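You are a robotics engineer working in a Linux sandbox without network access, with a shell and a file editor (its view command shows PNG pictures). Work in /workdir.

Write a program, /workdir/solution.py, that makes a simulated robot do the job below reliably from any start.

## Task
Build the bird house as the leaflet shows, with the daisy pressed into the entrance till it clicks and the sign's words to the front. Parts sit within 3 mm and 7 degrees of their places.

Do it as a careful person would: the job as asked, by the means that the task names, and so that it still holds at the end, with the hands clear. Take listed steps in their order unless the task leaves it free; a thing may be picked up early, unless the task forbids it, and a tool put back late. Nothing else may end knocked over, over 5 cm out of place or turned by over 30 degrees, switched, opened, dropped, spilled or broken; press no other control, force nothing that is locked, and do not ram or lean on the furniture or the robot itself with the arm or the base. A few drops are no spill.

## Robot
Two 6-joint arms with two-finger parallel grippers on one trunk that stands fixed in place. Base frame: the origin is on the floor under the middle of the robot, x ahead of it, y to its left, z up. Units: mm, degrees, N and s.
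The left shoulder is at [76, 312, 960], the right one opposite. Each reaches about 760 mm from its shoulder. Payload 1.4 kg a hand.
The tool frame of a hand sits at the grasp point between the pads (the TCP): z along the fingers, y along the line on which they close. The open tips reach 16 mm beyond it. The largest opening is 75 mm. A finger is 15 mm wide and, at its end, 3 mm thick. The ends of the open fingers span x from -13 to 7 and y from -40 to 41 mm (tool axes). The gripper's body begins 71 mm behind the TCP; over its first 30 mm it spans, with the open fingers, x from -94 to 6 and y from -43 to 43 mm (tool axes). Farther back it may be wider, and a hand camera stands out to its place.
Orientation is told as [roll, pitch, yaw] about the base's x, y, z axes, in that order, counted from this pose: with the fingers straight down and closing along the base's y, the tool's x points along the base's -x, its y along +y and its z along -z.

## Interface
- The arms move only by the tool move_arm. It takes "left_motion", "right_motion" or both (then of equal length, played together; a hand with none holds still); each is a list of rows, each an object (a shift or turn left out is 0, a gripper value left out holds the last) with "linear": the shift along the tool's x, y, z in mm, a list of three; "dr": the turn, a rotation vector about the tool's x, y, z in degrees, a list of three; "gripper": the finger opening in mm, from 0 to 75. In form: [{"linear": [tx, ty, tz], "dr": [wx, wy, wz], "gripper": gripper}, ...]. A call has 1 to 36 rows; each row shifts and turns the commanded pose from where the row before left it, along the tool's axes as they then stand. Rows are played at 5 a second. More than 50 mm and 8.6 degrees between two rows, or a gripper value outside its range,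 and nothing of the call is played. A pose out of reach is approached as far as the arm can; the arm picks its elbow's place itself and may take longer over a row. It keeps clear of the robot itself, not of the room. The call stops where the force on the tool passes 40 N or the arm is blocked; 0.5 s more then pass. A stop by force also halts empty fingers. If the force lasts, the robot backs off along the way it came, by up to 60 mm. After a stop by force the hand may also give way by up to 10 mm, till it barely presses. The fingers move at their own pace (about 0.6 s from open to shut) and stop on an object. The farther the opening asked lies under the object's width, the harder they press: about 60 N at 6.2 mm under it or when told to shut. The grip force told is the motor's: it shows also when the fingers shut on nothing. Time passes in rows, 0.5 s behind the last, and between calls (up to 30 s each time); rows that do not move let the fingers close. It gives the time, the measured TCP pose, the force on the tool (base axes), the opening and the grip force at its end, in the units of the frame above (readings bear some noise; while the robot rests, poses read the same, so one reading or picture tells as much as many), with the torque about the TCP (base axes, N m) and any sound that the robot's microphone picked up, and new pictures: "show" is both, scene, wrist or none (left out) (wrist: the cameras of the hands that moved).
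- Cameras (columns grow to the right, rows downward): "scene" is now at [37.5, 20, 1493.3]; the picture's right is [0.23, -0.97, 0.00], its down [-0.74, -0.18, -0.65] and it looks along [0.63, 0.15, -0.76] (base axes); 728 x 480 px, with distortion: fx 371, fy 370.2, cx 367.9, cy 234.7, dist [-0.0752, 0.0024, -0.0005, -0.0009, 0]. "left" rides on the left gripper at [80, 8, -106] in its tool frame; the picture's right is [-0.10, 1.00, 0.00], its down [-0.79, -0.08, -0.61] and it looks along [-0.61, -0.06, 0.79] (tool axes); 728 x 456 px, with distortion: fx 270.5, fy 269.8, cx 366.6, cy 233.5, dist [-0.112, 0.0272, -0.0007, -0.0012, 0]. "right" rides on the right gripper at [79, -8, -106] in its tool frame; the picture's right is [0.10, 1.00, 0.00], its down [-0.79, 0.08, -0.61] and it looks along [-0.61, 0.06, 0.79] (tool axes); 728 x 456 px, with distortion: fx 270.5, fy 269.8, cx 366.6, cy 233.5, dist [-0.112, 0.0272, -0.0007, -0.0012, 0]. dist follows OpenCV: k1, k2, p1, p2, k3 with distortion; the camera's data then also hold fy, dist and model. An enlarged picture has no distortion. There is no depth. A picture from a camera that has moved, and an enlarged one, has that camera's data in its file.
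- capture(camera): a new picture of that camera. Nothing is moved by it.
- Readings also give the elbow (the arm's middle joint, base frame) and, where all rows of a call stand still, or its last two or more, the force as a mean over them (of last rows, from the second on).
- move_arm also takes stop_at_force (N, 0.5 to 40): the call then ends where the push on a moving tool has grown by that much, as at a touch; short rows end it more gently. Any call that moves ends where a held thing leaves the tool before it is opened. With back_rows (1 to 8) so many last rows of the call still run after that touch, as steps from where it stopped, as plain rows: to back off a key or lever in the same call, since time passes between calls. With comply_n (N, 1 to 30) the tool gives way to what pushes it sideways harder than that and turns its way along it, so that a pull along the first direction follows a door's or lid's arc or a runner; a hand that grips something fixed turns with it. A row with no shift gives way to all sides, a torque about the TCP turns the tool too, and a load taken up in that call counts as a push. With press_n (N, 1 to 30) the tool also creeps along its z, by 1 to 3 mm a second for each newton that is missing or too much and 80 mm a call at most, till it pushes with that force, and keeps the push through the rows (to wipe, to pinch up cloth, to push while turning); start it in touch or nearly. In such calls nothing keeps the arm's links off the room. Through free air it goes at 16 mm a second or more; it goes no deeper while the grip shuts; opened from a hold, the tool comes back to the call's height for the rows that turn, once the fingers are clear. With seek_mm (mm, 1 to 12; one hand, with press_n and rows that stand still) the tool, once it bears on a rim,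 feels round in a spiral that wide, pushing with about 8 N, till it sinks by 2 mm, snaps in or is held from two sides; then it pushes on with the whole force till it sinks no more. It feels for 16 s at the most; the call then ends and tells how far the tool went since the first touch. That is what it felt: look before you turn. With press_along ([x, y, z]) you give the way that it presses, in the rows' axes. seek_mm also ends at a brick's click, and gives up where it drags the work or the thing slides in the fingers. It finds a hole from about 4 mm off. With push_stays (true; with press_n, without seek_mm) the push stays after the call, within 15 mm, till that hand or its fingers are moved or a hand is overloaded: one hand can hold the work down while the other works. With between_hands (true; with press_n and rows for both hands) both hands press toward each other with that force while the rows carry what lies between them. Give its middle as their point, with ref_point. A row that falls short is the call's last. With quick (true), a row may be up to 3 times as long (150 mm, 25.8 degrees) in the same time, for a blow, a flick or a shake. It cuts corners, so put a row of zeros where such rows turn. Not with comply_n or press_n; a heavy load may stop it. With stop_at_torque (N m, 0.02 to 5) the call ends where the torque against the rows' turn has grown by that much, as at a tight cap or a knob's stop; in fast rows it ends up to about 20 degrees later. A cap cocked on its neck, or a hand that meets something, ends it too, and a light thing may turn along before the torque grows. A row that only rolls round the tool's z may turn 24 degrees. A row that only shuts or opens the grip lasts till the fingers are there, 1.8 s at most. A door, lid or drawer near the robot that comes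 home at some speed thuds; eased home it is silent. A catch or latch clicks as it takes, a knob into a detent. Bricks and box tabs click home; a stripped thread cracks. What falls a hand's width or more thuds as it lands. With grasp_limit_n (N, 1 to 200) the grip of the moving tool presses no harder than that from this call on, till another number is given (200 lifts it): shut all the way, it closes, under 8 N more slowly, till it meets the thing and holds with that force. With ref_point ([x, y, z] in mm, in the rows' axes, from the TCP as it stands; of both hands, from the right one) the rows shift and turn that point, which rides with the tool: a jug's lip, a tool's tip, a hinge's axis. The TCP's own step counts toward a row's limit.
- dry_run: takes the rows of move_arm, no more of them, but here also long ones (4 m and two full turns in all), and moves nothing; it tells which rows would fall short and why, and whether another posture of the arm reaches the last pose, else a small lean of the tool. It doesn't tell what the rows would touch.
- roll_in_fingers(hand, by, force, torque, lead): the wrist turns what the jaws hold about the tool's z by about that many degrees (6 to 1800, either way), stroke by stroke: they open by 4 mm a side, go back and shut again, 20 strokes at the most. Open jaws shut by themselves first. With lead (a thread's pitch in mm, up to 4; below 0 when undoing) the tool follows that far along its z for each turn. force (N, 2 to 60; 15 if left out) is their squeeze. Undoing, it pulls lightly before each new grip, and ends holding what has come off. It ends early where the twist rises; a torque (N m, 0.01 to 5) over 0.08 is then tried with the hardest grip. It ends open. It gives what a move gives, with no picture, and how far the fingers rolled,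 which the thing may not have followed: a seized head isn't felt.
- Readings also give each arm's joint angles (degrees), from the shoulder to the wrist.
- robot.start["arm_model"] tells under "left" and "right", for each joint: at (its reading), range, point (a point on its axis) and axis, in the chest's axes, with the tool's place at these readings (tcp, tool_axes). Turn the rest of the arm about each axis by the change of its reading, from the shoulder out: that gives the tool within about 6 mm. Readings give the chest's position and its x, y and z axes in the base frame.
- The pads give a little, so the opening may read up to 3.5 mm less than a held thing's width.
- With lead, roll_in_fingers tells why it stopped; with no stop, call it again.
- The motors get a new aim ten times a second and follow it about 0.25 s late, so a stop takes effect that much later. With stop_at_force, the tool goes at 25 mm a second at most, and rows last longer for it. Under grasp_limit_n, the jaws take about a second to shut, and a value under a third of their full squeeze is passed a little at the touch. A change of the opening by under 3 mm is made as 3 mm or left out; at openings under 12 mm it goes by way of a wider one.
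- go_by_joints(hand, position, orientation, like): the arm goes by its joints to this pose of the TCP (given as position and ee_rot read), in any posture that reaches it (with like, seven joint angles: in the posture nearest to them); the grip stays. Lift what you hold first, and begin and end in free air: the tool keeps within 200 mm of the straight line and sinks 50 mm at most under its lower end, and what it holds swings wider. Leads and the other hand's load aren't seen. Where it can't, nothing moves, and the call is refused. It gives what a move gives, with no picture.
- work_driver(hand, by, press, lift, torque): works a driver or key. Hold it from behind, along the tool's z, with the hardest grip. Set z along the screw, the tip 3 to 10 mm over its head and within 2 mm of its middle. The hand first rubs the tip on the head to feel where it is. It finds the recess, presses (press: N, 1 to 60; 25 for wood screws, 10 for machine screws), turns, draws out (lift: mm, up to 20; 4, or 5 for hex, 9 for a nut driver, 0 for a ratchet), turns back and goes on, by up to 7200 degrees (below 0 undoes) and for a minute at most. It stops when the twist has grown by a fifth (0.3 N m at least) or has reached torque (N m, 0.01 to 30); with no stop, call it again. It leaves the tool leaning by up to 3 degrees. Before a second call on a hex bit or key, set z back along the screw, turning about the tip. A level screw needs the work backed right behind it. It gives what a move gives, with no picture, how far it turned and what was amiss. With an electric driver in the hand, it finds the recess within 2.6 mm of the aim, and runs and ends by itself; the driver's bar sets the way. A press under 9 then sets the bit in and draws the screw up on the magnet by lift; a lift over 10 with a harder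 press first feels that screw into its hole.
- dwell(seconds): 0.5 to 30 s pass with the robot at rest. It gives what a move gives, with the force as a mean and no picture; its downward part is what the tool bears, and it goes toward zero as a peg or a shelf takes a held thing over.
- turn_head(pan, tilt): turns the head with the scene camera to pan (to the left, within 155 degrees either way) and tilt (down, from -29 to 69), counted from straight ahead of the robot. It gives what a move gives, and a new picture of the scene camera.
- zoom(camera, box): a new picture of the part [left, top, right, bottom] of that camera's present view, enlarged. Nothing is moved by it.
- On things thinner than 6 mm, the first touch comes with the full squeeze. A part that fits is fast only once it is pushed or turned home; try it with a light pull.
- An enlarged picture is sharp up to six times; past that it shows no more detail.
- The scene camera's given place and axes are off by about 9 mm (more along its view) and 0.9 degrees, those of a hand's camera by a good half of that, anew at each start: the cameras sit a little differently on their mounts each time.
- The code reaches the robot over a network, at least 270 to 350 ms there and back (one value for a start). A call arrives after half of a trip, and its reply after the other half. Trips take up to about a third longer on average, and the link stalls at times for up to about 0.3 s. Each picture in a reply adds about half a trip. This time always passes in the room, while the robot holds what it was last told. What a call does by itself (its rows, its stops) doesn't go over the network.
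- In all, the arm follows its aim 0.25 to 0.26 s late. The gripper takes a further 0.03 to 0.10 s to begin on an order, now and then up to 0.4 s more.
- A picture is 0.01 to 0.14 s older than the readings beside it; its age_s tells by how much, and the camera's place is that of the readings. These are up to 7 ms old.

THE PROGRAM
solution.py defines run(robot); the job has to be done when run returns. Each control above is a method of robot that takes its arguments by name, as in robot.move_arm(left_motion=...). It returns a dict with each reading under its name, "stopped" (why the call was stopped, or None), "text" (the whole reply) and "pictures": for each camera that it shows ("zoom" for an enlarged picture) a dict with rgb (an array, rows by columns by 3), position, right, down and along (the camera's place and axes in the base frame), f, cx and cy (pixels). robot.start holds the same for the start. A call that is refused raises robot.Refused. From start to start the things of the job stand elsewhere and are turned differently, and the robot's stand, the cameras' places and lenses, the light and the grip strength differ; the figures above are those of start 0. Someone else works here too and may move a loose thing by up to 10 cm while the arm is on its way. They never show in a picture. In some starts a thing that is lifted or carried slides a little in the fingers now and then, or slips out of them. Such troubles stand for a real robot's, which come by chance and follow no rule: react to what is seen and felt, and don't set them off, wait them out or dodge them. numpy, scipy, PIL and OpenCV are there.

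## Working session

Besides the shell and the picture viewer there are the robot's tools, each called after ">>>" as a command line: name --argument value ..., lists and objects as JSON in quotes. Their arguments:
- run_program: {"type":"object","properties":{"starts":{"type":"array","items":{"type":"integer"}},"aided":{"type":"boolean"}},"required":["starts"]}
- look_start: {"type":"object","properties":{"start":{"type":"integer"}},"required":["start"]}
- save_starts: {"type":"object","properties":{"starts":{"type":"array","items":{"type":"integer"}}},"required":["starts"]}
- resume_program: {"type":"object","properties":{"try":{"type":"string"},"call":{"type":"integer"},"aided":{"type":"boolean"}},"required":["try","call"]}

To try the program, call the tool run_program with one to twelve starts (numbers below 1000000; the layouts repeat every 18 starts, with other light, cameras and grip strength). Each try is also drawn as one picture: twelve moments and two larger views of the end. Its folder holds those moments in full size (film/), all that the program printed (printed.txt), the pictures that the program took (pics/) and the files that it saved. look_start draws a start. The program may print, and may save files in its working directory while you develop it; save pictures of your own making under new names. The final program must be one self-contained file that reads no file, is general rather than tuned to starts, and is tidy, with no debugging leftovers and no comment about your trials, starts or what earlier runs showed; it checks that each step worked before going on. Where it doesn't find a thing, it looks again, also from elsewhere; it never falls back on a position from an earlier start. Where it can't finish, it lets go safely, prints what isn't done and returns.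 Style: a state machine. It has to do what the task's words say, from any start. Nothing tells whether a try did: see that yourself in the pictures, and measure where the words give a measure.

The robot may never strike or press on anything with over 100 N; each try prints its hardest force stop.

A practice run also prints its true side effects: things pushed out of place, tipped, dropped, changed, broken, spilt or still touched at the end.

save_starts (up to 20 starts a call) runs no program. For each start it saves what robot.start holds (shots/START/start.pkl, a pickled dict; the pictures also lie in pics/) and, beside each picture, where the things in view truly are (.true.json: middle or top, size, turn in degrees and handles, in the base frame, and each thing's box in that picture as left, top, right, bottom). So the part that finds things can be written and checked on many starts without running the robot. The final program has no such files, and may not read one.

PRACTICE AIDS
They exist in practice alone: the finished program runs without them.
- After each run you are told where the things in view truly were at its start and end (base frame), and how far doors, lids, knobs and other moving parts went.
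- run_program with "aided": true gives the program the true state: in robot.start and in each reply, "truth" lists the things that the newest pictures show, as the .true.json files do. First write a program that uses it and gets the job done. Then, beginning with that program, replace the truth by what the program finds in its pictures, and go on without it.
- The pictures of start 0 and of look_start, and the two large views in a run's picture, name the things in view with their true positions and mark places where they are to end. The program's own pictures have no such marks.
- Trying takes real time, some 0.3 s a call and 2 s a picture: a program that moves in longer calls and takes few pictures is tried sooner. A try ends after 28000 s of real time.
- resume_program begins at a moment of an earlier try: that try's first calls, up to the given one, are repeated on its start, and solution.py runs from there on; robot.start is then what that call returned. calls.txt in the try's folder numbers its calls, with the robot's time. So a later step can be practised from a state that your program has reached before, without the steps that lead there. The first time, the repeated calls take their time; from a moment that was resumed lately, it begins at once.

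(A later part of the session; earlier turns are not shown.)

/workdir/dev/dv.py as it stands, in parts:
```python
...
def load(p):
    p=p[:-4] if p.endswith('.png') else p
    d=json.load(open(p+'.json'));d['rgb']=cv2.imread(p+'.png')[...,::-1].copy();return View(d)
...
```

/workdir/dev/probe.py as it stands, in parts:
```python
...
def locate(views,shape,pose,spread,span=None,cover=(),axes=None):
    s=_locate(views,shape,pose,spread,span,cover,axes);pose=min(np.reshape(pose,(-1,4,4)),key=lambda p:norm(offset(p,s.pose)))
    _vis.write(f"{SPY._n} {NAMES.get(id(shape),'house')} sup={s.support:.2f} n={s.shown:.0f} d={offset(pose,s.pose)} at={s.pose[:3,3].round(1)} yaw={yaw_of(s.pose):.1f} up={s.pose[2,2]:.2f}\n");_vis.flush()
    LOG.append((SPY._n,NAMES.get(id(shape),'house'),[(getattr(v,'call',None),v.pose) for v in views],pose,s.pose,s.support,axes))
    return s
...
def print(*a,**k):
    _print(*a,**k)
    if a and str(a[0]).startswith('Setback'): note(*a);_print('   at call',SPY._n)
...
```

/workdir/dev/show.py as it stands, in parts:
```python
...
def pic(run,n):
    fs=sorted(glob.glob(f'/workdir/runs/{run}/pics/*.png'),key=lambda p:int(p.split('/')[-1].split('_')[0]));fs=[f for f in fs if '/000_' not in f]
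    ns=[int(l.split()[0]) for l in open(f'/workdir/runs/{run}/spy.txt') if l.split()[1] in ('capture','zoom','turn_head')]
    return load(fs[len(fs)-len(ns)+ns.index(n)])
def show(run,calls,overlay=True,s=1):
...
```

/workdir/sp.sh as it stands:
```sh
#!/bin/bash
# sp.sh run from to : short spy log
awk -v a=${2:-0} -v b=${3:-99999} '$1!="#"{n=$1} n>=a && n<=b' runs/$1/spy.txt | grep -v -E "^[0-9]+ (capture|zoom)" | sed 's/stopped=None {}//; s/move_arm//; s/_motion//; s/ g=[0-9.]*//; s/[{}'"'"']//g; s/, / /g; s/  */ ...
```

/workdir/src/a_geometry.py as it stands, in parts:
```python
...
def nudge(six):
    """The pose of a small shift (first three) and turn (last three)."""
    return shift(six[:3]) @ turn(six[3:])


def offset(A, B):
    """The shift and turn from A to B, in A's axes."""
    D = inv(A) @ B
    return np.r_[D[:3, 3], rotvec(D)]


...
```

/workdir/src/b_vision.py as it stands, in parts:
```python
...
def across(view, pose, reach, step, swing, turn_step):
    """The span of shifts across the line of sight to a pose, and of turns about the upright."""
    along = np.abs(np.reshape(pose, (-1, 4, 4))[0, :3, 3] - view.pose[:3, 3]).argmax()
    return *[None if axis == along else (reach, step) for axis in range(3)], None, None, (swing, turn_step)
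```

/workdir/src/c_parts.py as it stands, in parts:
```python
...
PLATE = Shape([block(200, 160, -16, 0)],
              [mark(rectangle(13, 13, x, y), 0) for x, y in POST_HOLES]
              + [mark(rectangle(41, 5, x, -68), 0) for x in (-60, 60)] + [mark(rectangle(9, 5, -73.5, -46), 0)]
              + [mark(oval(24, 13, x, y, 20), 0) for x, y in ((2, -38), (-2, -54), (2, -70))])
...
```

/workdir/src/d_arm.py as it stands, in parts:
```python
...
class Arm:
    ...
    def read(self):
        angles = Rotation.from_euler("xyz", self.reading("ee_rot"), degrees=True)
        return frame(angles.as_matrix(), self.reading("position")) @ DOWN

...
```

>>> run_program --starts '[21,25,44,4,6,11]'

```text
start 21: the program ran to its end; ended at 1720 s after 818 calls; force stops 0; side effects: none; picture: runs/028_start21/film.png
truly, at the start (base frame, mm): lawn plate middle [331.0, 16.0, 758.0], turned -99.0 degrees; corner post middle [224.0, 416.0, 812.0], turned -92.0 degrees; corner post middle [221.0, 346.0, 812.0], turned -92.0 degrees; corner post middle [218.0, 276.0, 812.0], turned -92.0 degrees; corner post middle [216.0, 206.0, 812.0], turned -92.0 degrees; side wall middle [312.0, 372.0, 806.0], turned -92.0 degrees; side wall middle [307.0, 242.0, 806.0], turned -92.0 degrees; plain gable middle [422.0, 368.0, 833.0], turned -92.0 degrees; entrance gable middle [417.0, 238.0, 833.0], turned -92.0 degrees; pitched roof middle [436.0, -233.0, 802.0], turned -96.0 degrees; picket fence middle [252.0, -172.0, 782.0], turned -96.0 degrees; picket fence middle [241.0, -271.0, 782.0], turned -96.0 degrees; garden sign middle [311.0, -360.0, 800.0], turned -96.0 degrees; wooden bird middle [425.0, -376.0, 779.0], turned -96.0 degrees; daisy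 ring middle [325.0, -214.0, 768.0], turned 32.0 degrees; roof board middle [352.0, -269.0, 759.0], turned -96.0 degrees
truly, at the end (base frame, mm): lawn plate middle [402.0, 29.0, 758.0], turned -90.0 degrees; corner post middle [382.0, -12.0, 811.0], turned 180.0 degrees; corner post middle [466.0, 72.0, 811.0], turned 180.0 degrees; corner post middle [466.0, -12.0, 811.0], turned 0.0 degrees; corner post middle [382.0, 71.0, 811.0], turned 3.0 degrees; side wall middle [425.0, 72.0, 816.0], turned 180.0 degrees; side wall middle [424.0, -12.0, 816.0], turned 1.0 degrees; plain gable middle [466.0, 30.0, 843.0], turned -90.0 degrees; entrance gable middle [382.0, 29.0, 843.0], turned -91.0 degrees; pitched roof middle [436.0, -233.0, 802.0], turned -96.0 degrees; picket fence middle [252.0, -172.0, 782.0], turned -96.0 degrees; picket fence middle [241.0, -271.0, 782.0], turned -96.0 degrees; garden sign middle [356.0, 102.0, 798.0], turned -90.0 degrees; wooden bird middle [425.0, -376.0, 779.0], turned -96.0 degrees; daisy ring middle [377.0, 29.0, 850.0], turned -91.0 degrees; art brush middle [190.0, -590.0, 755.0], turned -90.0 degrees
truly, parts that move: thirty second key slides from 0 (shut) to 2 (open) mm: -0 at the start, -0 to -0 on the way, -0 at the end
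Setback: the left board is not to be seen.
   at call 4
Setback: the right arm was stopped on its way.
   at call 470
Setback: the right arm was stopped on its way.
   at call 492
Setback: the right arm was stopped on its way.
   at call 511
Setback: the right arm was stopped on its way.
   at call 558
Setback: the right arm was stopped on its way.
   at call 576
Setback: the sign sticks on its way in.
   at call 716
Setback: the fence is not where it was.
   at call 751
Setback: the fence is not where it was.
   at call 762
Setback: the fence is not where it was.
   at call 773
Setback: the fence is not where it was.
   at call 784
Setback: the fence is not where it was.
   at call 795
Setback: the fence is not where it was.
   at call 806
Setback: the fence is not where it was.
   at call 817
Not done: fence, fence, roof, bird
cpu 200.258806685 calls 818 t 1719.7

start 25: the program ran to its end; ended at 978 s after 529 calls; force stops 0; side effects: none; picture: runs/028_start25/film.png
truly, at the start (base frame, mm): lawn plate middle [478.0, -51.0, 758.0], turned -11.0 degrees; corner post middle [381.0, 350.0, 812.0], turned -89.0 degrees; corner post middle [382.0, 280.0, 812.0], turned -89.0 degrees; corner post middle [383.0, 210.0, 812.0], turned -89.0 degrees; corner post middle [384.0, 140.0, 812.0], turned -89.0 degrees; side wall middle [472.0, 311.0, 806.0], turned -89.0 degrees; side wall middle [473.0, 181.0, 806.0], turned -89.0 degrees; plain gable middle [582.0, 312.0, 833.0], turned -89.0 degrees; entrance gable middle [583.0, 182.0, 833.0], turned -89.0 degrees; pitched roof middle [575.0, -300.0, 802.0], turned -90.0 degrees; picket fence middle [385.0, -260.0, 782.0], turned -90.0 degrees; picket fence middle [385.0, -360.0, 782.0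], turned -90.0 degrees; garden sign middle [465.0, -440.0, 800.0], turned -90.0 degrees; wooden bird middle [650.0, -454.0, 772.0], turned 34.0 degrees; daisy ring middle [350.0, -466.0, 768.0], turned -155.0 degrees; roof board middle [495.0, -345.0, 759.0], turned -90.0 degrees
truly, at the end (base frame, mm): lawn plate middle [414.0, -21.0, 758.0], turned -91.0 degrees; corner post middle [393.0, -63.0, 811.0], turned 177.0 degrees; corner post middle [478.0, 21.0, 811.0], turned -91.0 degrees; corner post middle [477.0, -64.0, 811.0], turned -91.0 degrees; corner post middle [394.0, 22.0, 811.0], turned 180.0 degrees; side wall middle [437.0, 21.0, 816.0], turned 179.0 degrees; side wall middle [435.0, -63.0, 816.0], turned -1.0 degrees; plain gable middle [477.0, -22.0, 843.0], turned -91.0 degrees; entrance gable middle [394.0, -20.0, 843.0], turned -91.0 degrees; pitched roof middle [575.0, -300.0, 802.0], turned -90.0 degrees; picket fence middle [385.0, -260.0, 782.0], turned -90.0 degrees; picket fence middle [385.0, -360.0, 782.0], turned -90.0 degrees; garden sign middle [465.0, -440.0, 800.0], turned -90.0 degrees; wooden bird middle [650.0, -454.0, 772.0], turned 34.0 degrees; daisy ring middle [350.0, -466.0, 768.0], turned -155.0 degrees; art brush middle [340.0, -640.0, 755.0], turned -90.0 degrees
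Setback: the daisy is not where it was.
   at call 462
Setback: the daisy is not where it was.
   at call 473
Setback: the daisy is not where it was.
   at call 484
Setback: the daisy is not where it was.
   at call 495
Setback: the daisy is not where it was.
   at call 506
Setback: the daisy is not where it was.
   at call 517
Setback: the daisy is not where it was.
   at call 528
Not done: daisy, sign, fence, fence, roof, bird
cpu 94.892276476 calls 529 t 977.8

start 44: the program ran to its end; ended at 1400 s after 724 calls; force stops 0; side effects: none; picture: runs/028_start44/film.png
truly, at the start (base frame, mm): lawn plate middle [533.0, 44.0, 758.0], turned 106.0 degrees; corner post middle [436.0, 457.0, 812.0], turned -86.0 degrees; corner post middle [440.0, 387.0, 812.0], turned -86.0 degrees; corner post middle [445.0, 317.0, 812.0], turned -86.0 degrees; corner post middle [449.0, 247.0, 812.0], turned -86.0 degrees; side wall middle [528.0, 423.0, 806.0], turned -86.0 degrees; side wall middle [536.0, 293.0, 806.0], turned -86.0 degrees; plain gable middle [638.0, 429.0, 833.0], turned -86.0 degrees; entrance gable middle [646.0, 300.0, 833.0], turned -86.0 degrees; pitched roof middle [625.0, -200.0, 802.0], turned -90.0 degrees; picket fence middle [435.0, -160.0, 782.0], turned -90.0 degrees; picket fence middle [435.0, -260.0, 782.0], turned -90.0 degrees; garden sign middle [515.0, -340.0, 800.0], turned -90.0 degrees; wooden bird middle [702.0, -363.0, 772.0], turned -160.0 degrees; daisy ring middle [505.0, -170.0, 768.0], turned -90.0 degrees; art brush middle [390.0, -540.0, 755.0], turned -90.0 degrees
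truly, at the end (base frame, mm): lawn plate middle [469.0, 37.0, 758.0], turned -92.0 degrees; corner post middle [450.0, 80.0, 811.0], turned -92.0 degrees; corner post middle [535.0, 78.0, 811.0], turned -92.0 degrees; corner post middle [532.0, -6.0, 811.0], turned -91.0 degrees; corner post middle [448.0, -4.0, 811.0], turned 87.0 degrees; side wall middle [493.0, 79.0, 816.0], turned 178.0 degrees; side wall middle [490.0, -5.0, 816.0], turned -2.0 degrees; plain gable middle [534.0, 36.0, 843.0], turned -92.0 degrees; entrance gable middle [449.0, 38.0, 843.0], turned -92.0 degrees; pitched roof middle [493.0, 37.0, 900.0], turned -92.0 degrees; picket fence middle [403.0, 100.0, 780.0], turned -92.0 degrees; picket fence middle [399.0, -20.0, 780.0], turned -92.0 degrees; garden sign middle [425.0, 112.0, 798.0], turned -92.0 degrees; wooden bird middle [493.0, 38.0, 957.0], turned -91.0 degrees; daisy ring middle [444.0, 38.0, 850.0], turned 153.0 degrees; art brush middle [390.0, -540.0, 755.0], turned -90.0 degrees
truly, parts that move: thirty second key slides from 0 (shut) to 2 (open) mm: -0 at the start, -0 to -0 on the way, -0 at the end
The bird house is built.
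cpu 128.890772281 calls 724 t 1397.6

start 4: the program ran to its end; ended at 1507 s after 752 calls; force stops 0; side effects: none; picture: runs/028_start4/film.png
truly, at the start (base frame, mm): lawn plate middle [410.0, 16.0, 758.0], turned -88.0 degrees; corner post middle [288.0, 426.0, 812.0], turned -93.0 degrees; corner post middle [285.0, 356.0, 812.0], turned -93.0 degrees; corner post middle [282.0, 287.0, 812.0], turned -93.0 degrees; corner post middle [278.0, 217.0, 812.0], turned -93.0 degrees; side wall middle [376.0, 382.0, 806.0], turned -93.0 degrees; side wall middle [370.0, 252.0, 806.0], turned -93.0 degrees; plain gable middle [486.0, 377.0, 833.0], turned -93.0 degrees; entrance gable middle [480.0, 247.0, 833.0], turned -93.0 degrees; pitched roof middle [486.0, -233.0, 802.0], turned -91.0 degrees; picket fence middle [297.0, -188.0, 782.0], turned -91.0 degrees; picket fence middle [295.0, -288.0, 782.0], turned -91.0 degrees; garden sign middle [373.0, -370.0, 800.0], turned -91.0 degrees; wooden bird middle [538.0, -393.0, 778.0], turned -162.0 degrees; daisy ring middle [354.0, -225.0, 768.0], turned -152.0 degrees; roof board middle [405.0, -276.0, 759.0], turned -91.0 degrees
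truly, at the end (base frame, mm): lawn plate middle [410.0, 16.0, 758.0], turned -88.0 degrees; corner post middle [392.0, -27.0, 811.0], turned 91.0 degrees; corner post middle [473.0, 61.0, 811.0], turned -178.0 degrees; corner post middle [476.0, -23.0, 811.0], turned 2.0 degrees; corner post middle [389.0, 57.0, 811.0], turned 2.0 degrees; side wall middle [431.0, 59.0, 816.0], turned -178.0 degrees; side wall middle [435.0, -25.0, 816.0], turned 3.0 degrees; plain gable middle [474.0, 18.0, 843.0], turned -87.0 degrees; entrance gable middle [391.0, 16.0, 843.0], turned -88.0 degrees; pitched roof middle [486.0, -233.0, 802.0], turned -91.0 degrees; picket fence middle [297.0, -188.0, 782.0], turned -91.0 degrees; picket fence middle [295.0, -288.0, 782.0], turned -91.0 degrees; garden sign middle [373.0, -370.0, 800.0], turned -91.0 degrees; wooden bird middle [538.0, -393.0, 778.0], turned -162.0 degrees; daisy ring middle [391.0, -158.0, 768.0], turned 43.0 degrees; art brush middle [240.0, -590.0, 755.0], turned -90.0 degrees
Setback: the side wall does not go in.
   at call 409
Setback: the left arm was stopped on its way.
   at call 486
Setback: the right arm was stopped on its way.
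   at call 608
Setback: the right arm was stopped on its way.
   at call 625
Setback: the right arm was stopped on its way.
   at call 642
Setback: the right arm was stopped on its way.
   at call 689
Setback: the right arm was stopped on its way.
   at call 708
Setback: the right arm was stopped on its way.
   at call 725
Setback: the daisy is not to be seen in its place.
   at call 750
Not done: daisy, sign, fence, fence, roof, bird
cpu 131.357305982 calls 752 t 1507.1

start 6: the program ran to its end; ended at 1408 s after 737 calls; force stops 0; side effects: none; picture: runs/028_start6/film.png
truly, at the start (base frame, mm): lawn plate middle [396.0, -26.0, 758.0], turned 15.0 degrees; corner post middle [233.0, 387.0, 812.0], turned -86.0 degrees; corner post middle [238.0, 317.0, 812.0], turned -86.0 degrees; corner post middle [243.0, 247.0, 812.0], turned -86.0 degrees; corner post middle [248.0, 177.0, 812.0], turned -86.0 degrees; side wall middle [326.0, 353.0, 806.0], turned -86.0 degrees; side wall middle [335.0, 223.0, 806.0], turned -86.0 degrees; plain gable middle [436.0, 361.0, 833.0], turned -86.0 degrees; entrance gable middle [445.0, 231.0, 833.0], turned -86.0 degrees; pitched roof middle [442.0, -221.0, 799.0], turned -4.0 degrees; picket fence middle [235.0, -210.0, 782.0], turned -90.0 degrees; picket fence middle [235.0, -310.0, 782.0], turned -90.0 degrees; garden sign middle [315.0, -390.0, 800.0], turned -90.0 degrees; wooden bird middle [430.0, -394.0, 779.0], turned -90.0 degrees; daisy ring middle [199.0, -391.0, 768.0], turned 156.0 degrees; roof board middle [345.0, -295.0, 759.0], turned -90.0 degrees
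truly, at the end (base frame, mm): lawn plate middle [416.0, 21.0, 758.0], turned -91.0 degrees; corner post middle [395.0, -21.0, 811.0], turned 178.0 degrees; corner post middle [480.0, 62.0, 811.0], turned 179.0 degrees; corner post middle [479.0, -22.0, 811.0], turned 2.0 degrees; corner post middle [396.0, 63.0, 811.0], turned -178.0 degrees; side wall middle [439.0, 63.0, 816.0], turned 180.0 degrees; side wall middle [438.0, -21.0, 816.0], turned -1.0 degrees; plain gable middle [480.0, 20.0, 843.0], turned -91.0 degrees; entrance gable middle [396.0, 21.0, 843.0], turned -91.0 degrees; pitched roof middle [440.0, 21.0, 900.0], turned -90.0 degrees; picket fence middle [349.0, 82.0, 780.0], turned -90.0 degrees; picket fence middle [347.0, -38.0, 780.0], turned 90.0 degrees; garden sign middle [371.0, 95.0, 798.0], turned -91.0 degrees; wooden bird middle [440.0, 22.0, 957.0], turned -90.0 degrees; daisy ring middle [391.0, 21.0, 850.0], turned -91.0 degrees; art brush middle [190.0, -590.0, 755.0], turned -90.0 degrees
truly, parts that move: thirty second key slides from 0 (shut) to 2 (open) mm: -0 at the start, -0 to -0 on the way, -0 at the end
The bird house is built.
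cpu 134.780558797 calls 737 t 1405.5

start 11: the program ran to its end; ended at 147 s after 101 calls; force stops 0; side effects: none; picture: runs/028_start11/film.png
truly, at the start (base frame, mm): lawn plate middle [550.0, -13.0, 758.0], turned 92.0 degrees; corner post middle [415.0, 366.0, 812.0], turned -84.0 degrees; corner post middle [423.0, 296.0, 812.0], turned -84.0 degrees; corner post middle [431.0, 227.0, 812.0], turned -84.0 degrees; corner post middle [439.0, 157.0, 812.0], turned -84.0 degrees; side wall middle [509.0, 336.0, 806.0], turned -84.0 degrees; side wall middle [524.0, 207.0, 806.0], turned -84.0 degrees; plain gable middle [619.0, 348.0, 833.0], turned -84.0 degrees; entrance gable middle [633.0, 219.0, 833.0], turned -84.0 degrees; pitched roof middle [613.0, -246.0, 802.0], turned -91.0 degrees; picket fence middle [424.0, -203.0, 782.0], turned -91.0 degrees; picket fence middle [422.0, -303.0, 782.0], turned -91.0 degrees; garden sign middle [501.0, -384.0, 800.0], turned -91.0 degrees; wooden bird middle [656.0, -378.0, 778.0], turned 24.0 degrees; daisy ring middle [501.0, -268.0, 768.0], turned -120.0 degrees; art brush middle [390.0, -590.0, 755.0], turned -90.0 degrees
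truly, at the end (base frame, mm): lawn plate middle [550.0, -13.0, 758.0], turned 92.0 degrees; corner post middle [415.0, 366.0, 812.0], turned -84.0 degrees; corner post middle [423.0, 296.0, 812.0], turned -84.0 degrees; corner post middle [431.0, 227.0, 812.0], turned -84.0 degrees; corner post middle [439.0, 157.0, 812.0], turned -84.0 degrees; side wall middle [509.0, 336.0, 806.0], turned -84.0 degrees; side wall middle [524.0, 207.0, 806.0], turned -84.0 degrees; plain gable middle [619.0, 348.0, 833.0], turned -84.0 degrees; entrance gable middle [633.0, 219.0, 833.0], turned -84.0 degrees; pitched roof middle [613.0, -246.0, 802.0], turned -91.0 degrees; picket fence middle [424.0, -203.0, 782.0], turned -91.0 degrees; picket fence middle [422.0, -303.0, 782.0], turned -91.0 degrees; garden sign middle [501.0, -384.0, 800.0], turned -91.0 degrees; wooden bird middle [656.0, -378.0, 778.0], turned 24.0 degrees; daisy ring middle [501.0, -268.0, 768.0], turned -120.0 degrees; art brush middle [390.0, -590.0, 755.0], turned -90.0 degrees
Setback: the left hand's camera does not find the plate.
   at call 59
Setback: the left arm finds no clear way.
   at call 86
Setback: the left arm was stopped on its way.
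   at call 87
Setback: the left arm was stopped on its way.
   at call 88
Setback: the left arm was stopped on its way.
   at call 89
Setback: the left arm was stopped on its way.
   at call 90
Setback: the left arm was stopped on its way.
   at call 91
Setback: the left arm was stopped on its way.
   at call 92
Setback: the left arm was stopped on its way.
   at call 93
Setback: the left arm was stopped on its way.
   at call 94
Setback: the left arm was stopped on its way.
   at call 95
Setback: the left arm was stopped on its way.
   at call 96
Setback: the left arm was stopped on its way.
   at call 97
Setback: the left arm was stopped on its way.
   at call 98
Setback: the left arm was stopped on its way.
   at call 99
Setback: the left arm was stopped on its way.
   at call 100
While letting go: the left arm was stopped on its way.
While letting go: the left arm finds no clear way.
Not done: post, post, post, post, side wall, side wall, plain gable, entrance gable, daisy, sign, fence, fence, roof, bird
cpu 12.69591213 calls 101 t 147.0
```

```bash
cd /workdir; for r in 21 4 11; do echo == $r; grep TEXT runs/028_start$r/spy.txt | sed 's/stopped=None {}//; s/approached as far as the arm can//; s/ g=[0-9.]*//' | cut -c1-330 | head -8; done; ./sp.sh 028_start21 455 472 170
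```

```text
== 21
470 move_arm {'right_motion': 29} t=832.9 p=[314.9, 23.4, 909.7] r=[4.1, -70.0, -2.1] f=[0.0, -0.2, 0.9] gap=28.9  TEXT right hand out of reach, : row 25 (row 25: the arm would meet the robot's body; short by 10.0 mm and 0.0 degrees)
492 move_arm {'right_motion': 28} t=901.7 p=[313.6, 22.2, 915.8] r=[4.0, -70.2, -2.8] f=[-0.2, 0.8, 1.2] gap=28.9  TEXT right hand out of reach, : row 23 (row 23: the arm would meet the robot's body; short by 7.0 mm and 0.0 degrees)
511 move_arm {'right_motion': 28} t=967.6 p=[316.2, 27.9, 904.3] r=[2.9, -69.9, -0.9] f=[1.5, -1.1, 0.6] gap=28.9  TEXT right hand out of reach, : row 24 (row 24: the arm would meet the robot's body; short by 7.0 mm and 0.0 degrees)
558 move_arm {'right_motion': 36} t=1097.9 p=[321.7, 17.5, 882.6] r=[19.6, -66.9, -14.3] f=[-0.1, -1.7, 1.9] gap=28.1  TEXT right hand out of reach, : row 34 (row 34: the arm would meet the robot's body; short by 8.0 mm and 5.0 degrees)
576 move_arm {'right_motion': 29} t=1166.3 p=[318.8, 38.2, 897.1] r=[42.0, -64.5, -37.2] f=[-0.2, 0.4, 0.9] gap=28.1  TEXT right hand out of reach, : row 26 (row 26: the arm would meet the robot's body; short by 4.0 mm and 0.0 degrees)
== 4
486 move_arm {'left_motion': 23} t=800.1 p=[475.9, 17.5, 1028.9] r=[-0.5, -30.3, 5.7] f=[0.6, -0.4, 0.8] gap=69.6  TEXT left hand out of reach, : row 23 (row 23: joint 4 at its end (1 is at the shoulder); short by 8.0 mm and 0.0 degrees)
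608 move_arm {'right_motion': 26} t=1031.9 p=[318.1, 26.1, 902.1] r=[12.1, -71.0, -7.2] f=[-0.1, 0.1, 1.1] gap=28.7  TEXT right hand out of reach, : row 24 (row 24: the arm would meet the robot's body; short by 13.0 mm and 0.0 degrees)
625 move_arm {'right_motion': 29} t=1099.8 p=[319.0, 29.0, 899.5] r=[12.8, -70.5, -8.1] f=[1.0, 0.1, -1.0] gap=28.7  TEXT right hand out of reach, : row 27 (row 27: the arm would meet the robot's body; short by 10.0 mm and 0.0 degrees)
642 move_arm {'right_motion': 29} t=1168.7 p=[318.9, 27.6, 901.8] r=[12.3, -70.9, -7.7] f=[0.2, -0.3, 0.5] gap=28.7  TEXT right hand out of reach, : row 27 (row 27: the arm would meet the robot's body; short by 12.0 mm and 0.0 degrees)
689 move_arm {'right_motion': 9} t=1293.0 p=[315.6, 13.0, 910.3] r=[46.3, -63.7, -39.1] f=[1.1, 0.6, -1.9] gap=26.7  TEXT right hand out of reach, : row 4 (row 4: the arm would meet the robot's body; short by 5.0 mm and 0.0 degrees)
708 move_arm {'right_motion': 29} t=1362.4 p=[314.9, 25.6, 909.1] r=[46.4, -63.5, -38.3] f=[0.6, 0.3, 0.3] gap=26.7  TEXT right hand out of reach, : row 26 (row 26: the arm would meet the robot's body; short by 10.0 mm and 0.0 degrees)
725 move_arm {'right_motion': 29} t=1429.4 p=[318.9, 28.6, 900.1] r=[47.0, -63.1, -39.2] f=[0.3, -0.3, 1.2] gap=26.7  TEXT right hand out of reach, : row 26 (row 26: the arm would meet the robot's body; short by 5.0 mm and 0.0 degrees)
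== 11
87 move_arm {'left_motion': 8, 'stop_at_force': 15} t=129.1 p=[456.3, 85.9, 983.5] r=[-1.0, -10.5, -45.6] f=[2.3, -1.7, 1.1] gap=74.9  TEXT left hand out of reach, : row 4 (row 4: joint 4 at its end (1 is at the shoulder); short by 6.0 mm and 0.0 degrees)
88 move_arm {'left_motion': 7, 'stop_at_force': 15} t=130.4 p=[456.1, 85.9, 986.4] r=[-1.0, -10.5, -45.6] f=[1.3, -1.5, 1.7] gap=74.9  TEXT left hand out of reach, : row 2 (row 2: joint 4 at its end (1 is at the shoulder); short by 7.0 mm and 0.0 degrees)
89 move_arm {'left_motion': 7, 'stop_at_force': 15} t=131.7 p=[454.5, 87.1, 988.5] r=[-0.9, -11.1, -45.6] f=[-2.1, 1.0, -1.6] gap=74.9  TEXT left hand out of reach, : row 2 (row 2: joint 4 at its end (1 is at the shoulder); short by 7.0 mm and 0.0 degrees)
90 move_arm {'left_motion': 7, 'stop_at_force': 15} t=133.0 p=[454.1, 87.4, 991.2] r=[-0.8, -11.1, -45.6] f=[0.3, -0.9, -0.1] gap=74.9  TEXT left hand out of reach, : row 2 (row 2: joint 4 at its end (1 is at the shoulder); short by 8.0 mm and 0.0 degrees)
91 move_arm {'left_motion': 7, 'stop_at_force': 15} t=134.3 p=[452.8, 87.9, 992.2] r=[-0.8, -11.2, -45.7] f=[-5.7, 3.3, -3.9] gap=74.9  TEXT left hand out of reach, : row 2 (row 2: joint 4 at its end (1 is at the shoulder); short by 7.0 mm and 0.0 degrees)
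92 move_arm {'left_motion': 7, 'stop_at_force': 15} t=135.6 p=[452.4, 88.2, 995.0] r=[-0.8, -11.2, -45.7] f=[0.2, -0.3, -0.4] gap=74.9  TEXT left hand out of reach, : row 2 (row 2: joint 4 at its end (1 is at the shoulder); short by 7.0 mm and 0.0 degrees)
93 move_arm {'left_motion': 7, 'stop_at_force': 15} t=136.8 p=[452.5, 88.7, 996.4] r=[-0.8, -11.5, -45.7] f=[-1.6, 0.4, -1.3] gap=74.9  TEXT left hand out of reach, : row 2 (row 2: joint 4 at its end (1 is at the shoulder); short by 7.0 mm and 0.0 degrees)
94 move_arm {'left_motion': 7, 'stop_at_force': 15} t=138.1 p=[451.4, 88.7, 998.1] r=[-0.8, -11.4, -45.7] f=[0.4, -1.0, -0.8] gap=74.9  TEXT left hand out of reach, : row 2 (row 2: joint 4 at its end (1 is at the shoulder); short by 8.0 mm and 0.0 degrees)
455 right: 6 t=799.9 p=[327.3 -198.3 801.1] r=[0.3 18.6 77.7] f=[-1.2 0.3 2.6] gap=43.7 
456 right: 5 t=801.7 p=[325.2 -206.8 786.3] r=[0.9 18.8 77.9] f=[-0.7 0.4 0.2] gap=43.7 
457 right: 1 t=803.5 p=[325.4 -206.7 786.0] r=[0.7 18.6 77.9] f=[0.9 1.9 1.1] gap=28.9 
458 right: 6 t=805.5 p=[324.8 -208.6 818.4] r=[0.9 18.9 77.9] f=[-0.9 0.7 -0.5] gap=28.9 
# steady daisy 8 R30/-20
459 left: 34 t=813.4 p=[379.1 78.8 923.7] r=[-3.5 -71.5 -87.4] f=[1.7 0.1 0.8] gap=18.1 
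462 left: 6 t=817.0 p=[377.8 49.8 909.1] r=[-1.4 -71.5 -89.7] f=[0.2 0.7 0.9] gap=18.1 
463 left: 5 t=818.9 p=[377.6 35.4 899.6] r=[-3.8 -71.2 -87.9] f=[-1.6 1.7 0.4] gap=18.1 
464 left: 1 t=820.0 p=[381.4 35.0 900.4] r=[-3.6 -71.4 -87.7] f=[-0.5 0.5 0.1] gap=18.1 
465 left: 1 t=821.0 p=[380.5 36.5 899.2] r=[-4.4 -70.9 -87.0] f=[0.0 -0.6 0.2] gap=18.1 
466 left: 1 t=822.0 p=[380.5 35.6 899.5] r=[-3.7 -70.8 -87.7] f=[-0.4 0.7 -0.7] gap=18.1 
467 left: 1 t=823.1 p=[382.0 36.6 901.1] r=[-2.0 -71.1 -89.1] f=[-1.2 -0.4 -0.4] gap=18.1 
468 left: 1 t=824.1 p=[380.7 35.3 902.5] r=[-3.4 -71.1 -88.2] f=[-1.1 0.2 0.0] gap=18.1 
469 left: 1 t=825.4 p=[381.0 34.8 903.0] r=[-3.0 -71.5 -88.5] f=[0.4 0.0 0.6] gap=3.0 
# carry daisy 8 R30/-20
470 right: 29 t=832.9 p=[314.9 23.4 909.7] r=[4.1 -70.0 -2.1] f=[0.0 -0.2 0.9] gap=28.9 TEXT right hand out of reach approached as far as the arm can: row 25 (row 25: the
# Setback: the right arm was stopped on its way.
# recover daisy 8 R30/-20
471 left: 4 t=835.5 p=[381.1 34.8 902.9] r=[-2.8 -71.5 -88.6] f=[-0.9 0.4 0.9] gap=3.0 
472 left: 1 t=836.8 p=[380.8 34.9 902.3] r=[-2.4 -71.8 -88.8] f=[0.9 -0.6 -0.1] gap=12.9 
```

```bash
cd /workdir && ./sp.sh 028_start11 20 90 170; awk '$1>=20' runs/028_start11/vision.txt | grep plate | cut -c1-170
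```

```text
# take_bearings None None
23 left: 36 t=31.6 p=[449.3 127.6 961.6] r=[0.1 -10.8 -24.4] f=[3.2 -1.0 0.7] gap=74.9 
24 left: 4 t=33.3 p=[430.9 58.7 951.1] r=[-0.1 -11.9 -33.1] f=[-2.7 2.2 -2.3] gap=74.9 
25 left: 1 t=34.8 p=[431.7 58.5 951.6] r=[-0.1 -12.0 -33.0] f=[0.0 -0.2 -0.4] gap=20.3 
27 left: 1 t=36.6 p=[431.7 58.2 950.7] r=[-0.1 -12.1 -33.0] f=[-1.4 1.0 0.2] gap=74.9 
30 left: 6 t=40.3 p=[444.4 92.5 928.7] r=[0.3 -8.3 -68.0] f=[1.6 -1.1 0.4] gap=74.9 
31 left: 1 t=41.7 p=[443.9 92.8 928.2] r=[0.0 -8.2 -68.0] f=[-0.7 1.0 0.2] gap=20.6 
33 left: 1 t=43.5 p=[443.7 92.7 925.7] r=[0.1 -8.2 -68.0] f=[0.0 -0.9 -1.1] gap=74.9 
36 left: 12 t=48.4 p=[411.7 10.6 913.9] r=[0.1 -17.7 1.8] f=[-3.7 2.5 -1.5] gap=74.9 
37 left: 1 t=49.9 p=[411.6 10.4 916.1] r=[0.2 -17.7 1.8] f=[-0.7 -0.1 -1.0] gap=19.6 
39 left: 1 t=51.9 p=[411.5 10.3 916.3] r=[0.2 -17.7 1.8] f=[-1.0 1.0 -0.5] gap=74.9 
42 left: 9 t=56.1 p=[431.4 57.1 934.1] r=[0.0 -34.6 -33.1] f=[-3.7 2.2 -0.9] gap=74.9 
43 left: 1 t=57.7 p=[431.2 57.6 934.4] r=[-0.4 -34.8 -32.9] f=[0.2 0.1 0.3] gap=20.3 
45 left: 1 t=59.7 p=[430.9 57.7 934.7] r=[-0.2 -34.7 -33.1] f=[-0.2 -1.1 0.3] gap=74.9 
48 left: 13 t=64.9 p=[448.0 70.8 967.6] r=[0.0 -15.0 -48.3] f=[3.9 -2.5 1.6] gap=74.9 
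49 left: 1 t=66.2 p=[448.0 71.0 966.1] r=[0.1 -15.0 -48.3] f=[4.0 -2.7 2.0] gap=19.9 
51 left: 1 t=68.2 p=[448.8 71.7 966.0] r=[0.1 -15.0 -48.3] f=[0.3 -0.6 -0.7] gap=74.9 
54 left: 6 t=71.8 p=[432.6 13.3 953.1] r=[-0.1 -24.6 -13.1] f=[-1.7 0.2 -0.3] gap=74.9 
55 left: 1 t=73.3 p=[432.0 13.2 955.2] r=[0.2 -24.6 -13.2] f=[-1.0 0.8 -0.6] gap=20.3 
57 left: 1 t=75.3 p=[432.7 12.6 955.3] r=[0.0 -24.9 -13.1] f=[0.0 -0.4 0.1] gap=74.9 
# Setback: the left hands camera does not find the plate.
# recover None None
# survey None None
60 left: 36 t=85.0 p=[272.1 501.0 1009.4] r=[1.9 -3.8 43.8] f=[2.0 1.9 1.1] gap=74.9 
61 left: 7 t=87.3 p=[190.2 519.9 1019.6] r=[0.1 0.1 54.9] f=[1.2 -0.5 -0.6] gap=74.9 
62 turn_head pan: 0 tilt: 52 t=88.7 p=[189.2 -519.6 1019.6] r=[0.2 0.2 -54.9] f=[0.3 0.4 0.1] gap=74.9 
# take_bearings None None
64 left: 36 t=97.8 p=[452.4 130.3 962.9] r=[0.0 -10.8 -23.8] f=[-4.5 2.5 -2.9] gap=74.9 
65 left: 4 t=99.5 p=[434.5 61.0 953.0] r=[-0.1 -12.1 -32.6] f=[-4.9 2.7 -2.6] gap=74.9 
66 left: 1 t=101.0 p=[434.9 60.2 952.5] r=[-0.2 -12.0 -32.6] f=[3.0 -1.6 1.1] gap=20.3 
68 left: 1 t=103.0 p=[435.3 60.6 951.0] r=[-0.3 -12.0 -32.5] f=[1.0 -1.0 0.2] gap=74.5 
71 left: 6 t=106.6 p=[446.7 95.1 928.6] r=[0.2 -8.2 -67.7] f=[5.0 -4.1 1.0] gap=74.5 
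72 left: 1 t=107.9 p=[445.7 95.7 926.5] r=[0.0 -7.9 -67.7] f=[-0.6 -0.9 -0.8] gap=19.9 
74 left: 1 t=109.9 p=[445.9 95.6 926.4] r=[0.0 -7.9 -67.8] f=[0.0 0.6 0.3] gap=74.9 
77 left: 12 t=114.7 p=[415.9 14.3 916.0] r=[-0.1 -17.7 2.4] f=[5.4 -4.0 0.6] gap=74.9 
78 left: 1 t=116.2 p=[416.1 14.9 915.2] r=[0.1 -17.7 2.5] f=[1.8 -1.0 0.0] gap=19.9 
80 left: 1 t=118.2 p=[415.7 15.0 917.0] r=[0.2 -17.6 2.5] f=[-1.4 0.8 0.5] gap=74.9 
83 left: 8 t=122.2 p=[447.4 68.3 925.3] r=[0.8 -30.3 -31.2] f=[-0.3 -0.4 -0.3] gap=74.9 
85 left: 14 t=126.5 p=[456.0 85.5 966.2] r=[-1.0 -10.4 -45.6] f=[-1.7 0.1 -0.4] gap=74.9 
# Setback: the left arm finds no clear way.
# recover None None
87 left: 8 stop_at_force: 15 t=129.1 p=[456.3 85.9 983.5] r=[-1.0 -10.5 -45.6] f=[2.3 -1.7 1.1] gap=74.9 TEXT left hand out of reach approached as far as the arm can: row
# Setback: the left arm was stopped on its way.
# recover None None
88 left: 7 stop_at_force: 15 t=130.4 p=[456.1 85.9 986.4] r=[-1.0 -10.5 -45.6] f=[1.3 -1.5 1.7] gap=74.9 TEXT left hand out of reach approached as far as the arm can: row
# Setback: the left arm was stopped on its way.
# recover None None
89 left: 7 stop_at_force: 15 t=131.7 p=[454.5 87.1 988.5] r=[-0.9 -11.1 -45.6] f=[-2.1 1.0 -1.6] gap=74.9 TEXT left hand out of reach approached as far as the arm can: ro
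# Setback: the left arm was stopped on its way.
# recover None None
90 left: 7 stop_at_force: 15 t=133.0 p=[454.1 87.4 991.2] r=[-0.8 -11.1 -45.6] f=[0.3 -0.9 -0.1] gap=74.9 TEXT left hand out of reach approached as far as the arm can: ro
# Setback: the left arm was stopped on its way.
# recover None None
29 plate sup=0.45 n=225 d=[25.06 -5.17 -8.23 -0.09 -3.53  1.63] at=[544.2  11.2 757.8] yaw=94.8 up=1.00
35 plate sup=0.39 n=196 d=[24.93 -5.42 -4.5   1.86  0.73  0.86] at=[544.4  11.1 761.5] yaw=94.0 up=1.00
41 plate sup=0.28 n=206 d=[ 9.86 -3.31  4.18  0.29  0.4  -1.24] at=[543.1  -4.1 770.2] yaw=91.9 up=1.00
47 plate sup=0.33 n=219 d=[24.59 -0.47 -7.8   1.74  0.21  0.24] at=[539.5  10.5 758.2] yaw=93.4 up=1.00
53 plate sup=0.39 n=227 d=[26.83 -0.25  2.85  1.89  1.73  0.38] at=[539.1  12.7 768.8] yaw=93.5 up=1.00
59 plate sup=0.29 n=212 d=[11.87 -3.87 -2.37  0.9   0.39 -0.25] at=[543.6  -2.  763.6] yaw=92.9 up=1.00
63 plate sup=0.99 n=212 d=[-0.03 -9.3   0.13 -0.01  0.    0.02] at=[549.6 -13.6 766.1] yaw=93.2 up=1.00
70 plate sup=0.25 n=221 d=[-7.66  5.14  4.92  0.87 -0.12  3.74] at=[544.9 -21.5 770.9] yaw=96.9 up=1.00
76 plate sup=0.35 n=188 d=[26.72  4.55 -0.43  1.08 -0.82  1.49] at=[543.6  12.8 765.6] yaw=94.6 up=1.00
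82 plate sup=0.99 n=206 d=[ 26.33  -2.52 -11.61   2.53  -3.47   1.46] at=[550.7  12.8 754.4] yaw=94.5 up=1.00
84 plate sup=0.98 n=227 d=[-2.79  0.78 -2.71  0.87  0.61  0.01] at=[549.  -16.4 763.3] yaw=93.2 up=1.00
86 plate sup=0.98 n=227 d=[ 0.41  0.07  0.03  0.08 -0.29 -0.16] at=[549.6 -13.2 766. ] yaw=93.0 up=1.00
```

```bash
cd /workdir && cat dev/show.py; cat dev/off.py; python dev/show.py 028_start11 29 35 41 82
```

```text
# usage: show.py run call [call...] : pictures used in the fits logged at these calls, with fitted outlines
exec(open('/workdir/dev/dv.py').read())
SH={k.name:k.shape for k in (A_POST,A_WALL,A_GABLE,AN_ENTRANCE,A_DAISY,A_SIGN,A_FENCE,A_ROOF,A_BIRD)};SH.update(BASES)
def pic(run,n):
    fs=sorted(glob.glob(f'/workdir/runs/{run}/pics/*.png'),key=lambda p:int(p.split('/')[-1].split('_')[0]));fs=[f for f in fs if '/000_' not in f]
    ns=[int(l.split()[0]) for l in open(f'/workdir/runs/{run}/spy.txt') if l.split()[1] in ('capture','zoom','turn_head')]
    return load(fs[len(fs)-len(ns)+ns.index(n)])
def show(run,calls,overlay=True,s=1):
    L=pickle.load(open(f'/workdir/runs/{run}/log.pkl','rb'));ims=[]
    for c in calls:
        es=[e for e in L if any(n==c for n,_ in e[2])]
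        v=pic(run,c)
        im=cv2.resize(v.rgb[...,::-1],None,fx=s,fy=s,interpolation=cv2.INTER_CUBIC)
        if es and overlay:
            v.pose=[p for n,p in es[0][2] if n==c][0]
            things=[(SH[e[1]],e[4]) for e in es if e[1] in SH]
            for k,t in enumerate(things): draw(v,[t],[o for o in things if o[0] is not t[0]],s,im,[(0,0,255),(255,0,0),(0,255,255),(255,0,255)][k%4])
        cv2.putText(im,str(c),(5,20),0,.7,(255,255,255),2);ims.append(im)
    return ims
if __name__=='__main__':
    a=sys.argv[1:];raw='raw' in a;a=[x for x in a if x!='raw']
    ims=show(a[0],[int(x) for x in a[1:]],not raw);sheet(ims,2 if len(ims)>1 else 1,size=(728,456))
exec(open('/workdir/dev/dv.py').read())
class FR:
    def __init__(s,i): s.start=start(i)
KN={'corner post':A_POST,'side wall':A_WALL,'plain gable':A_GABLE,'entrance gable':AN_ENTRANCE,'daisy ring':A_DAISY,'garden sign':A_SIGN,'picket fence':A_FENCE,'pitched roof':A_ROOF,'wooden bird':A_BIRD}
def true_pose(t):
    k=KN[t['name']]
    if k is A_BIRD and t['tilt']>60: return standing(*t['centre'],t['yaw'])@turn(X*90)@shift(0.9,0,-11)
    T=standing(t['centre'][0],t['centre'][1],t['foot_top_z'][0]-k.shape.points[:,2].min(),t['yaw'])
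    return T@shift(.9,0,0) if k is A_BIRD else T
def layout(i):
    T=truth(i);parts=[(KN[n],true_pose(t)) for n in KN for t in T.get(n,[])]
    t=T['lawn plate'][0];P=standing(*t['centre'][:2],766,t['yaw'])
    g=[p for k,p in parts if k is AN_ENTRANCE][0];BL=standing(g[0,3],g[1,3],756,yaw_of(g))@shift(-65,-90,0)
    s=[p for k,p in parts if k is A_SIGN]
    if s: BR=standing(s[0][0,3],s[0][1,3],756,yaw_of(s[0]))@shift(-95,30,0)
    else: BR=shift(0,-590,0)@BL
    for side,B in (('left',BL),('right',BR)):
        for k,p,_ in HOLDERS[side]:
            Q=B@shift(p)
            if k is not A_BIRD and not any(norm(q[:2,3]-Q[:2,3])<20 for _,q in parts): parts.append((k,Q))
    return P,BL,BR,parts
def arms(i):
    l=Link(FR(i));return {h:Arm(l,h) for h in ('left','right')}

def sim(i,P2,only=None):
    P,BL,BR,parts=layout(i);A=arms(i);mid=(BL[:3,3]+BR[:3,3])/2
    fixed=SURROUNDINGS+[(SCENERY,shift(mid[0],mid[1],0)),(BOARDS['left'],BL),(BOARDS['right'],BR),(PLATE,P2)];done=[];out=[]
    for k,slot,_ in STEPS:
        c=[n for n,(kk,_) in enumerate(parts) if kk is k]
        if not c: out.append((k.name,None));done.append((k.solid,P2@slot));continue
        c.sort(key=lambda n:abs(parts[n][1][1,3]))
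        if only is None or k in only:
            pl=[]
            for n in c[:2]:
                room=Room(fixed+done+[(kk.solid,q) for m,(kk,q) in enumerate(parts) if m!=n])
                p=direct_plan(sorted(A.values(),key=lambda a:norm(a.shoulder-parts[n][1][:3,3])),k,parts[n][1],Z*RISE,P2@slot,room)
                if p: pl.append((p.cost,n,p))
                if p and p.cost<3: break
            out.append((k.name,min(pl)[2] if pl else False));c=[min(pl)[1]] if pl else c
        parts.pop(c[0])
        done.append((k.solid,P2@slot))
    return out
def brief(out): return ' '.join(n[:3]+('?' if p is None else ' XX' if p is False else f':{p.arm.name[0].upper()}{p.grasp.width:.0f}/{p.grasp.tilt}({p.cost:.1f})') for n,p in out)
```

View /workdir/dev/v.png

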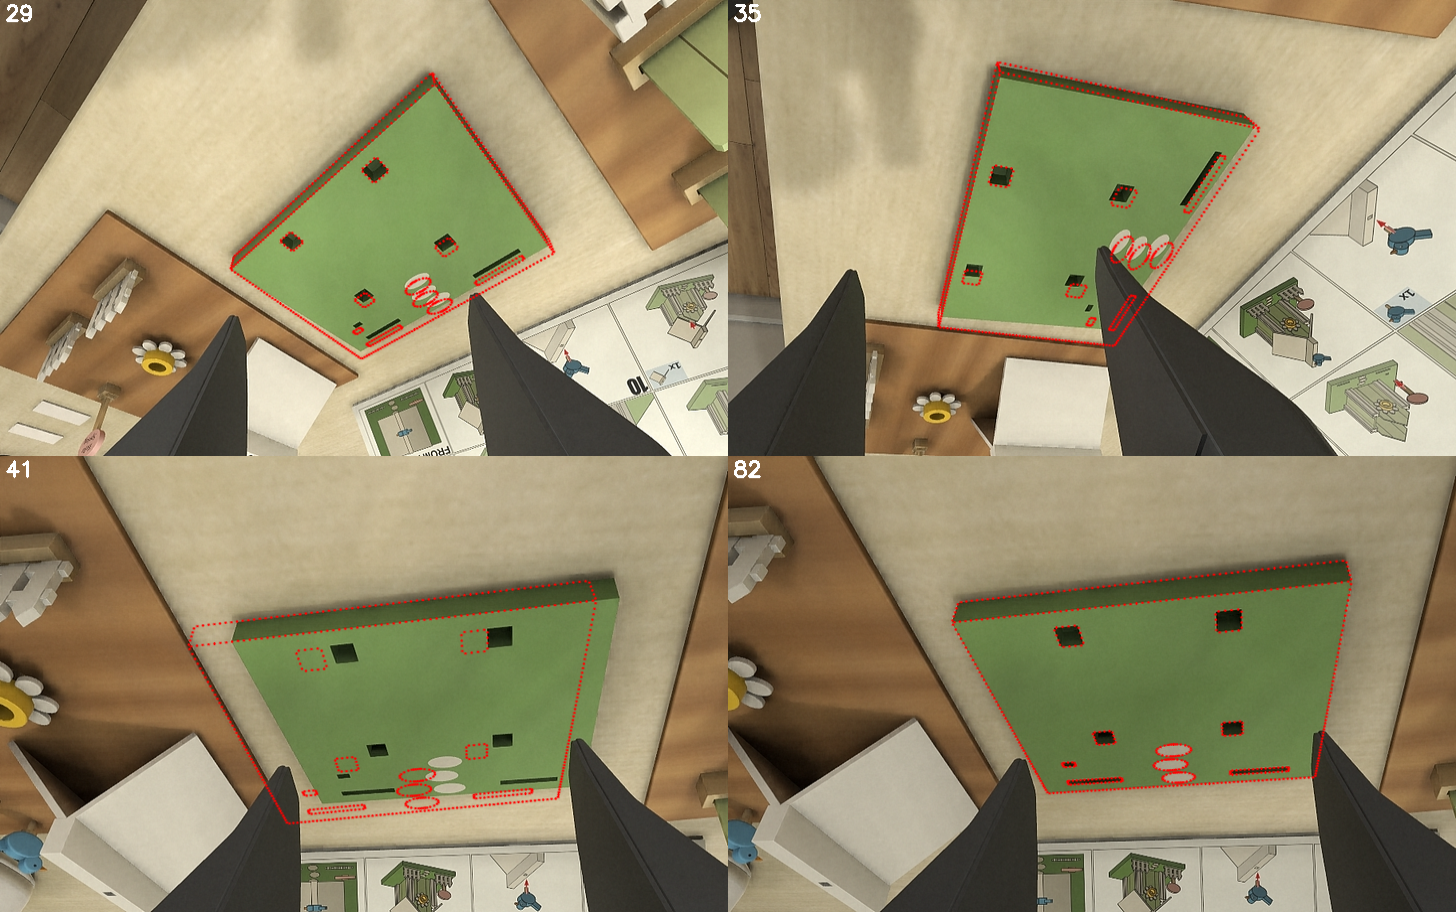

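```bash
cd /workdir && cat > dev/t24.py <<'P'
import sys;sys.argv=sys.argv[:1];__name__='x'
exec(open('/workdir/dev/show.py').read())
run='028_start11'
L=pickle.load(open(f'/workdir/runs/{run}/log.pkl','rb'))
def fingers(v):
    return []
for c in (29,35,41,47,53,59,70,76,82):
    e=[e for e in L if e[0]==c and e[1]=='plate'][0];v=pic(run,c);v.pose=e[2][0][1];plate=e[3];out=[]
    for zs,ts,step in (((0,),0,2),((-12,0,12),0,2),((-12,0,12),3,3),((-8,8),2.5,3)):
        t=time.time()
        G=[plate@nudge((0,0,z,a,b,0)) for z in zs for a in ({0} if not ts else (-ts,0,ts) if len(zs)==3 else (-ts,ts)) for b in ({0} if not ts else (-ts,0,ts) if len(zs)==3 else (-ts,ts))]
        s=locate([v],PLATE,G,(20,20,12,4,4,5),across(v,plate,42,step,8,2))
        s2=locate([v],PLATE,s.pose,(20,20,12,4,4,5),across(v,plate,6,1,3,1))
        out.append(f'{s.support:.2f}>{s2.support:.2f} {time.time()-t:.1f}s')
    print(c,out,offset(plate,s2.pose).round(1))
P
OMP_NUM_THREADS=1 python dev/t24.py
```

```text
29 ['0.45>0.98 0.2s', '0.98>0.98 0.3s', '0.98>0.98 1.2s', '0.98>0.98 0.4s'] [ 24.7  -5.7 -13.6   3.5  -3.3   1.5]
35 ['0.37>0.43 0.2s', '0.37>0.43 0.3s', '0.91>0.91 1.2s', '0.91>0.91 0.5s'] [ 23.5  -6.8 -14.4   3.6  -3.3   1.5]
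41 ['0.27>0.27 0.2s', '0.29>0.29 0.3s', '0.43>0.41 1.1s', '0.33>0.44 0.4s'] [ 26.6  -8.4 -11.4  -2.   -2.7   2.8]
47 ['0.33>0.32 0.1s', '0.33>0.32 0.4s', '0.39>0.41 1.5s', '0.33>0.34 0.5s'] [20.6 -0.  -7.9  2.6 -2.7  2.1]
53 ['0.39>0.37 0.2s', '0.98>0.98 0.3s', '0.98>0.98 1.2s', '0.98>0.98 0.4s'] [ 24.4  -3.8 -14.4   3.8  -3.1   1.6]
59 ['0.29>0.29 0.1s', '0.99>0.99 0.3s', '0.99>0.99 1.1s', '0.99>0.99 0.4s'] [ 26.7  -8.5 -13.4   2.9  -3.1   1.7]
70 ['0.25>0.24 0.2s', '0.98>0.98 0.3s', '0.98>0.98 1.1s', '0.98>0.98 0.4s'] [ 24.5   3.3 -13.5   3.5  -3.2   1.4]
76 ['0.34>0.32 0.2s', '0.90>0.90 0.3s', '0.90>0.90 1.2s', '0.90>0.90 0.4s'] [ 23.5   2.9 -14.4   3.8  -3.3   1.5]
82 ['0.98>0.98 0.2s', '0.98>0.98 0.3s', '0.98>0.98 1.1s', '0.98>0.98 0.4s'] [ 26.3  -2.5 -11.6   2.5  -3.5   1.5]
```

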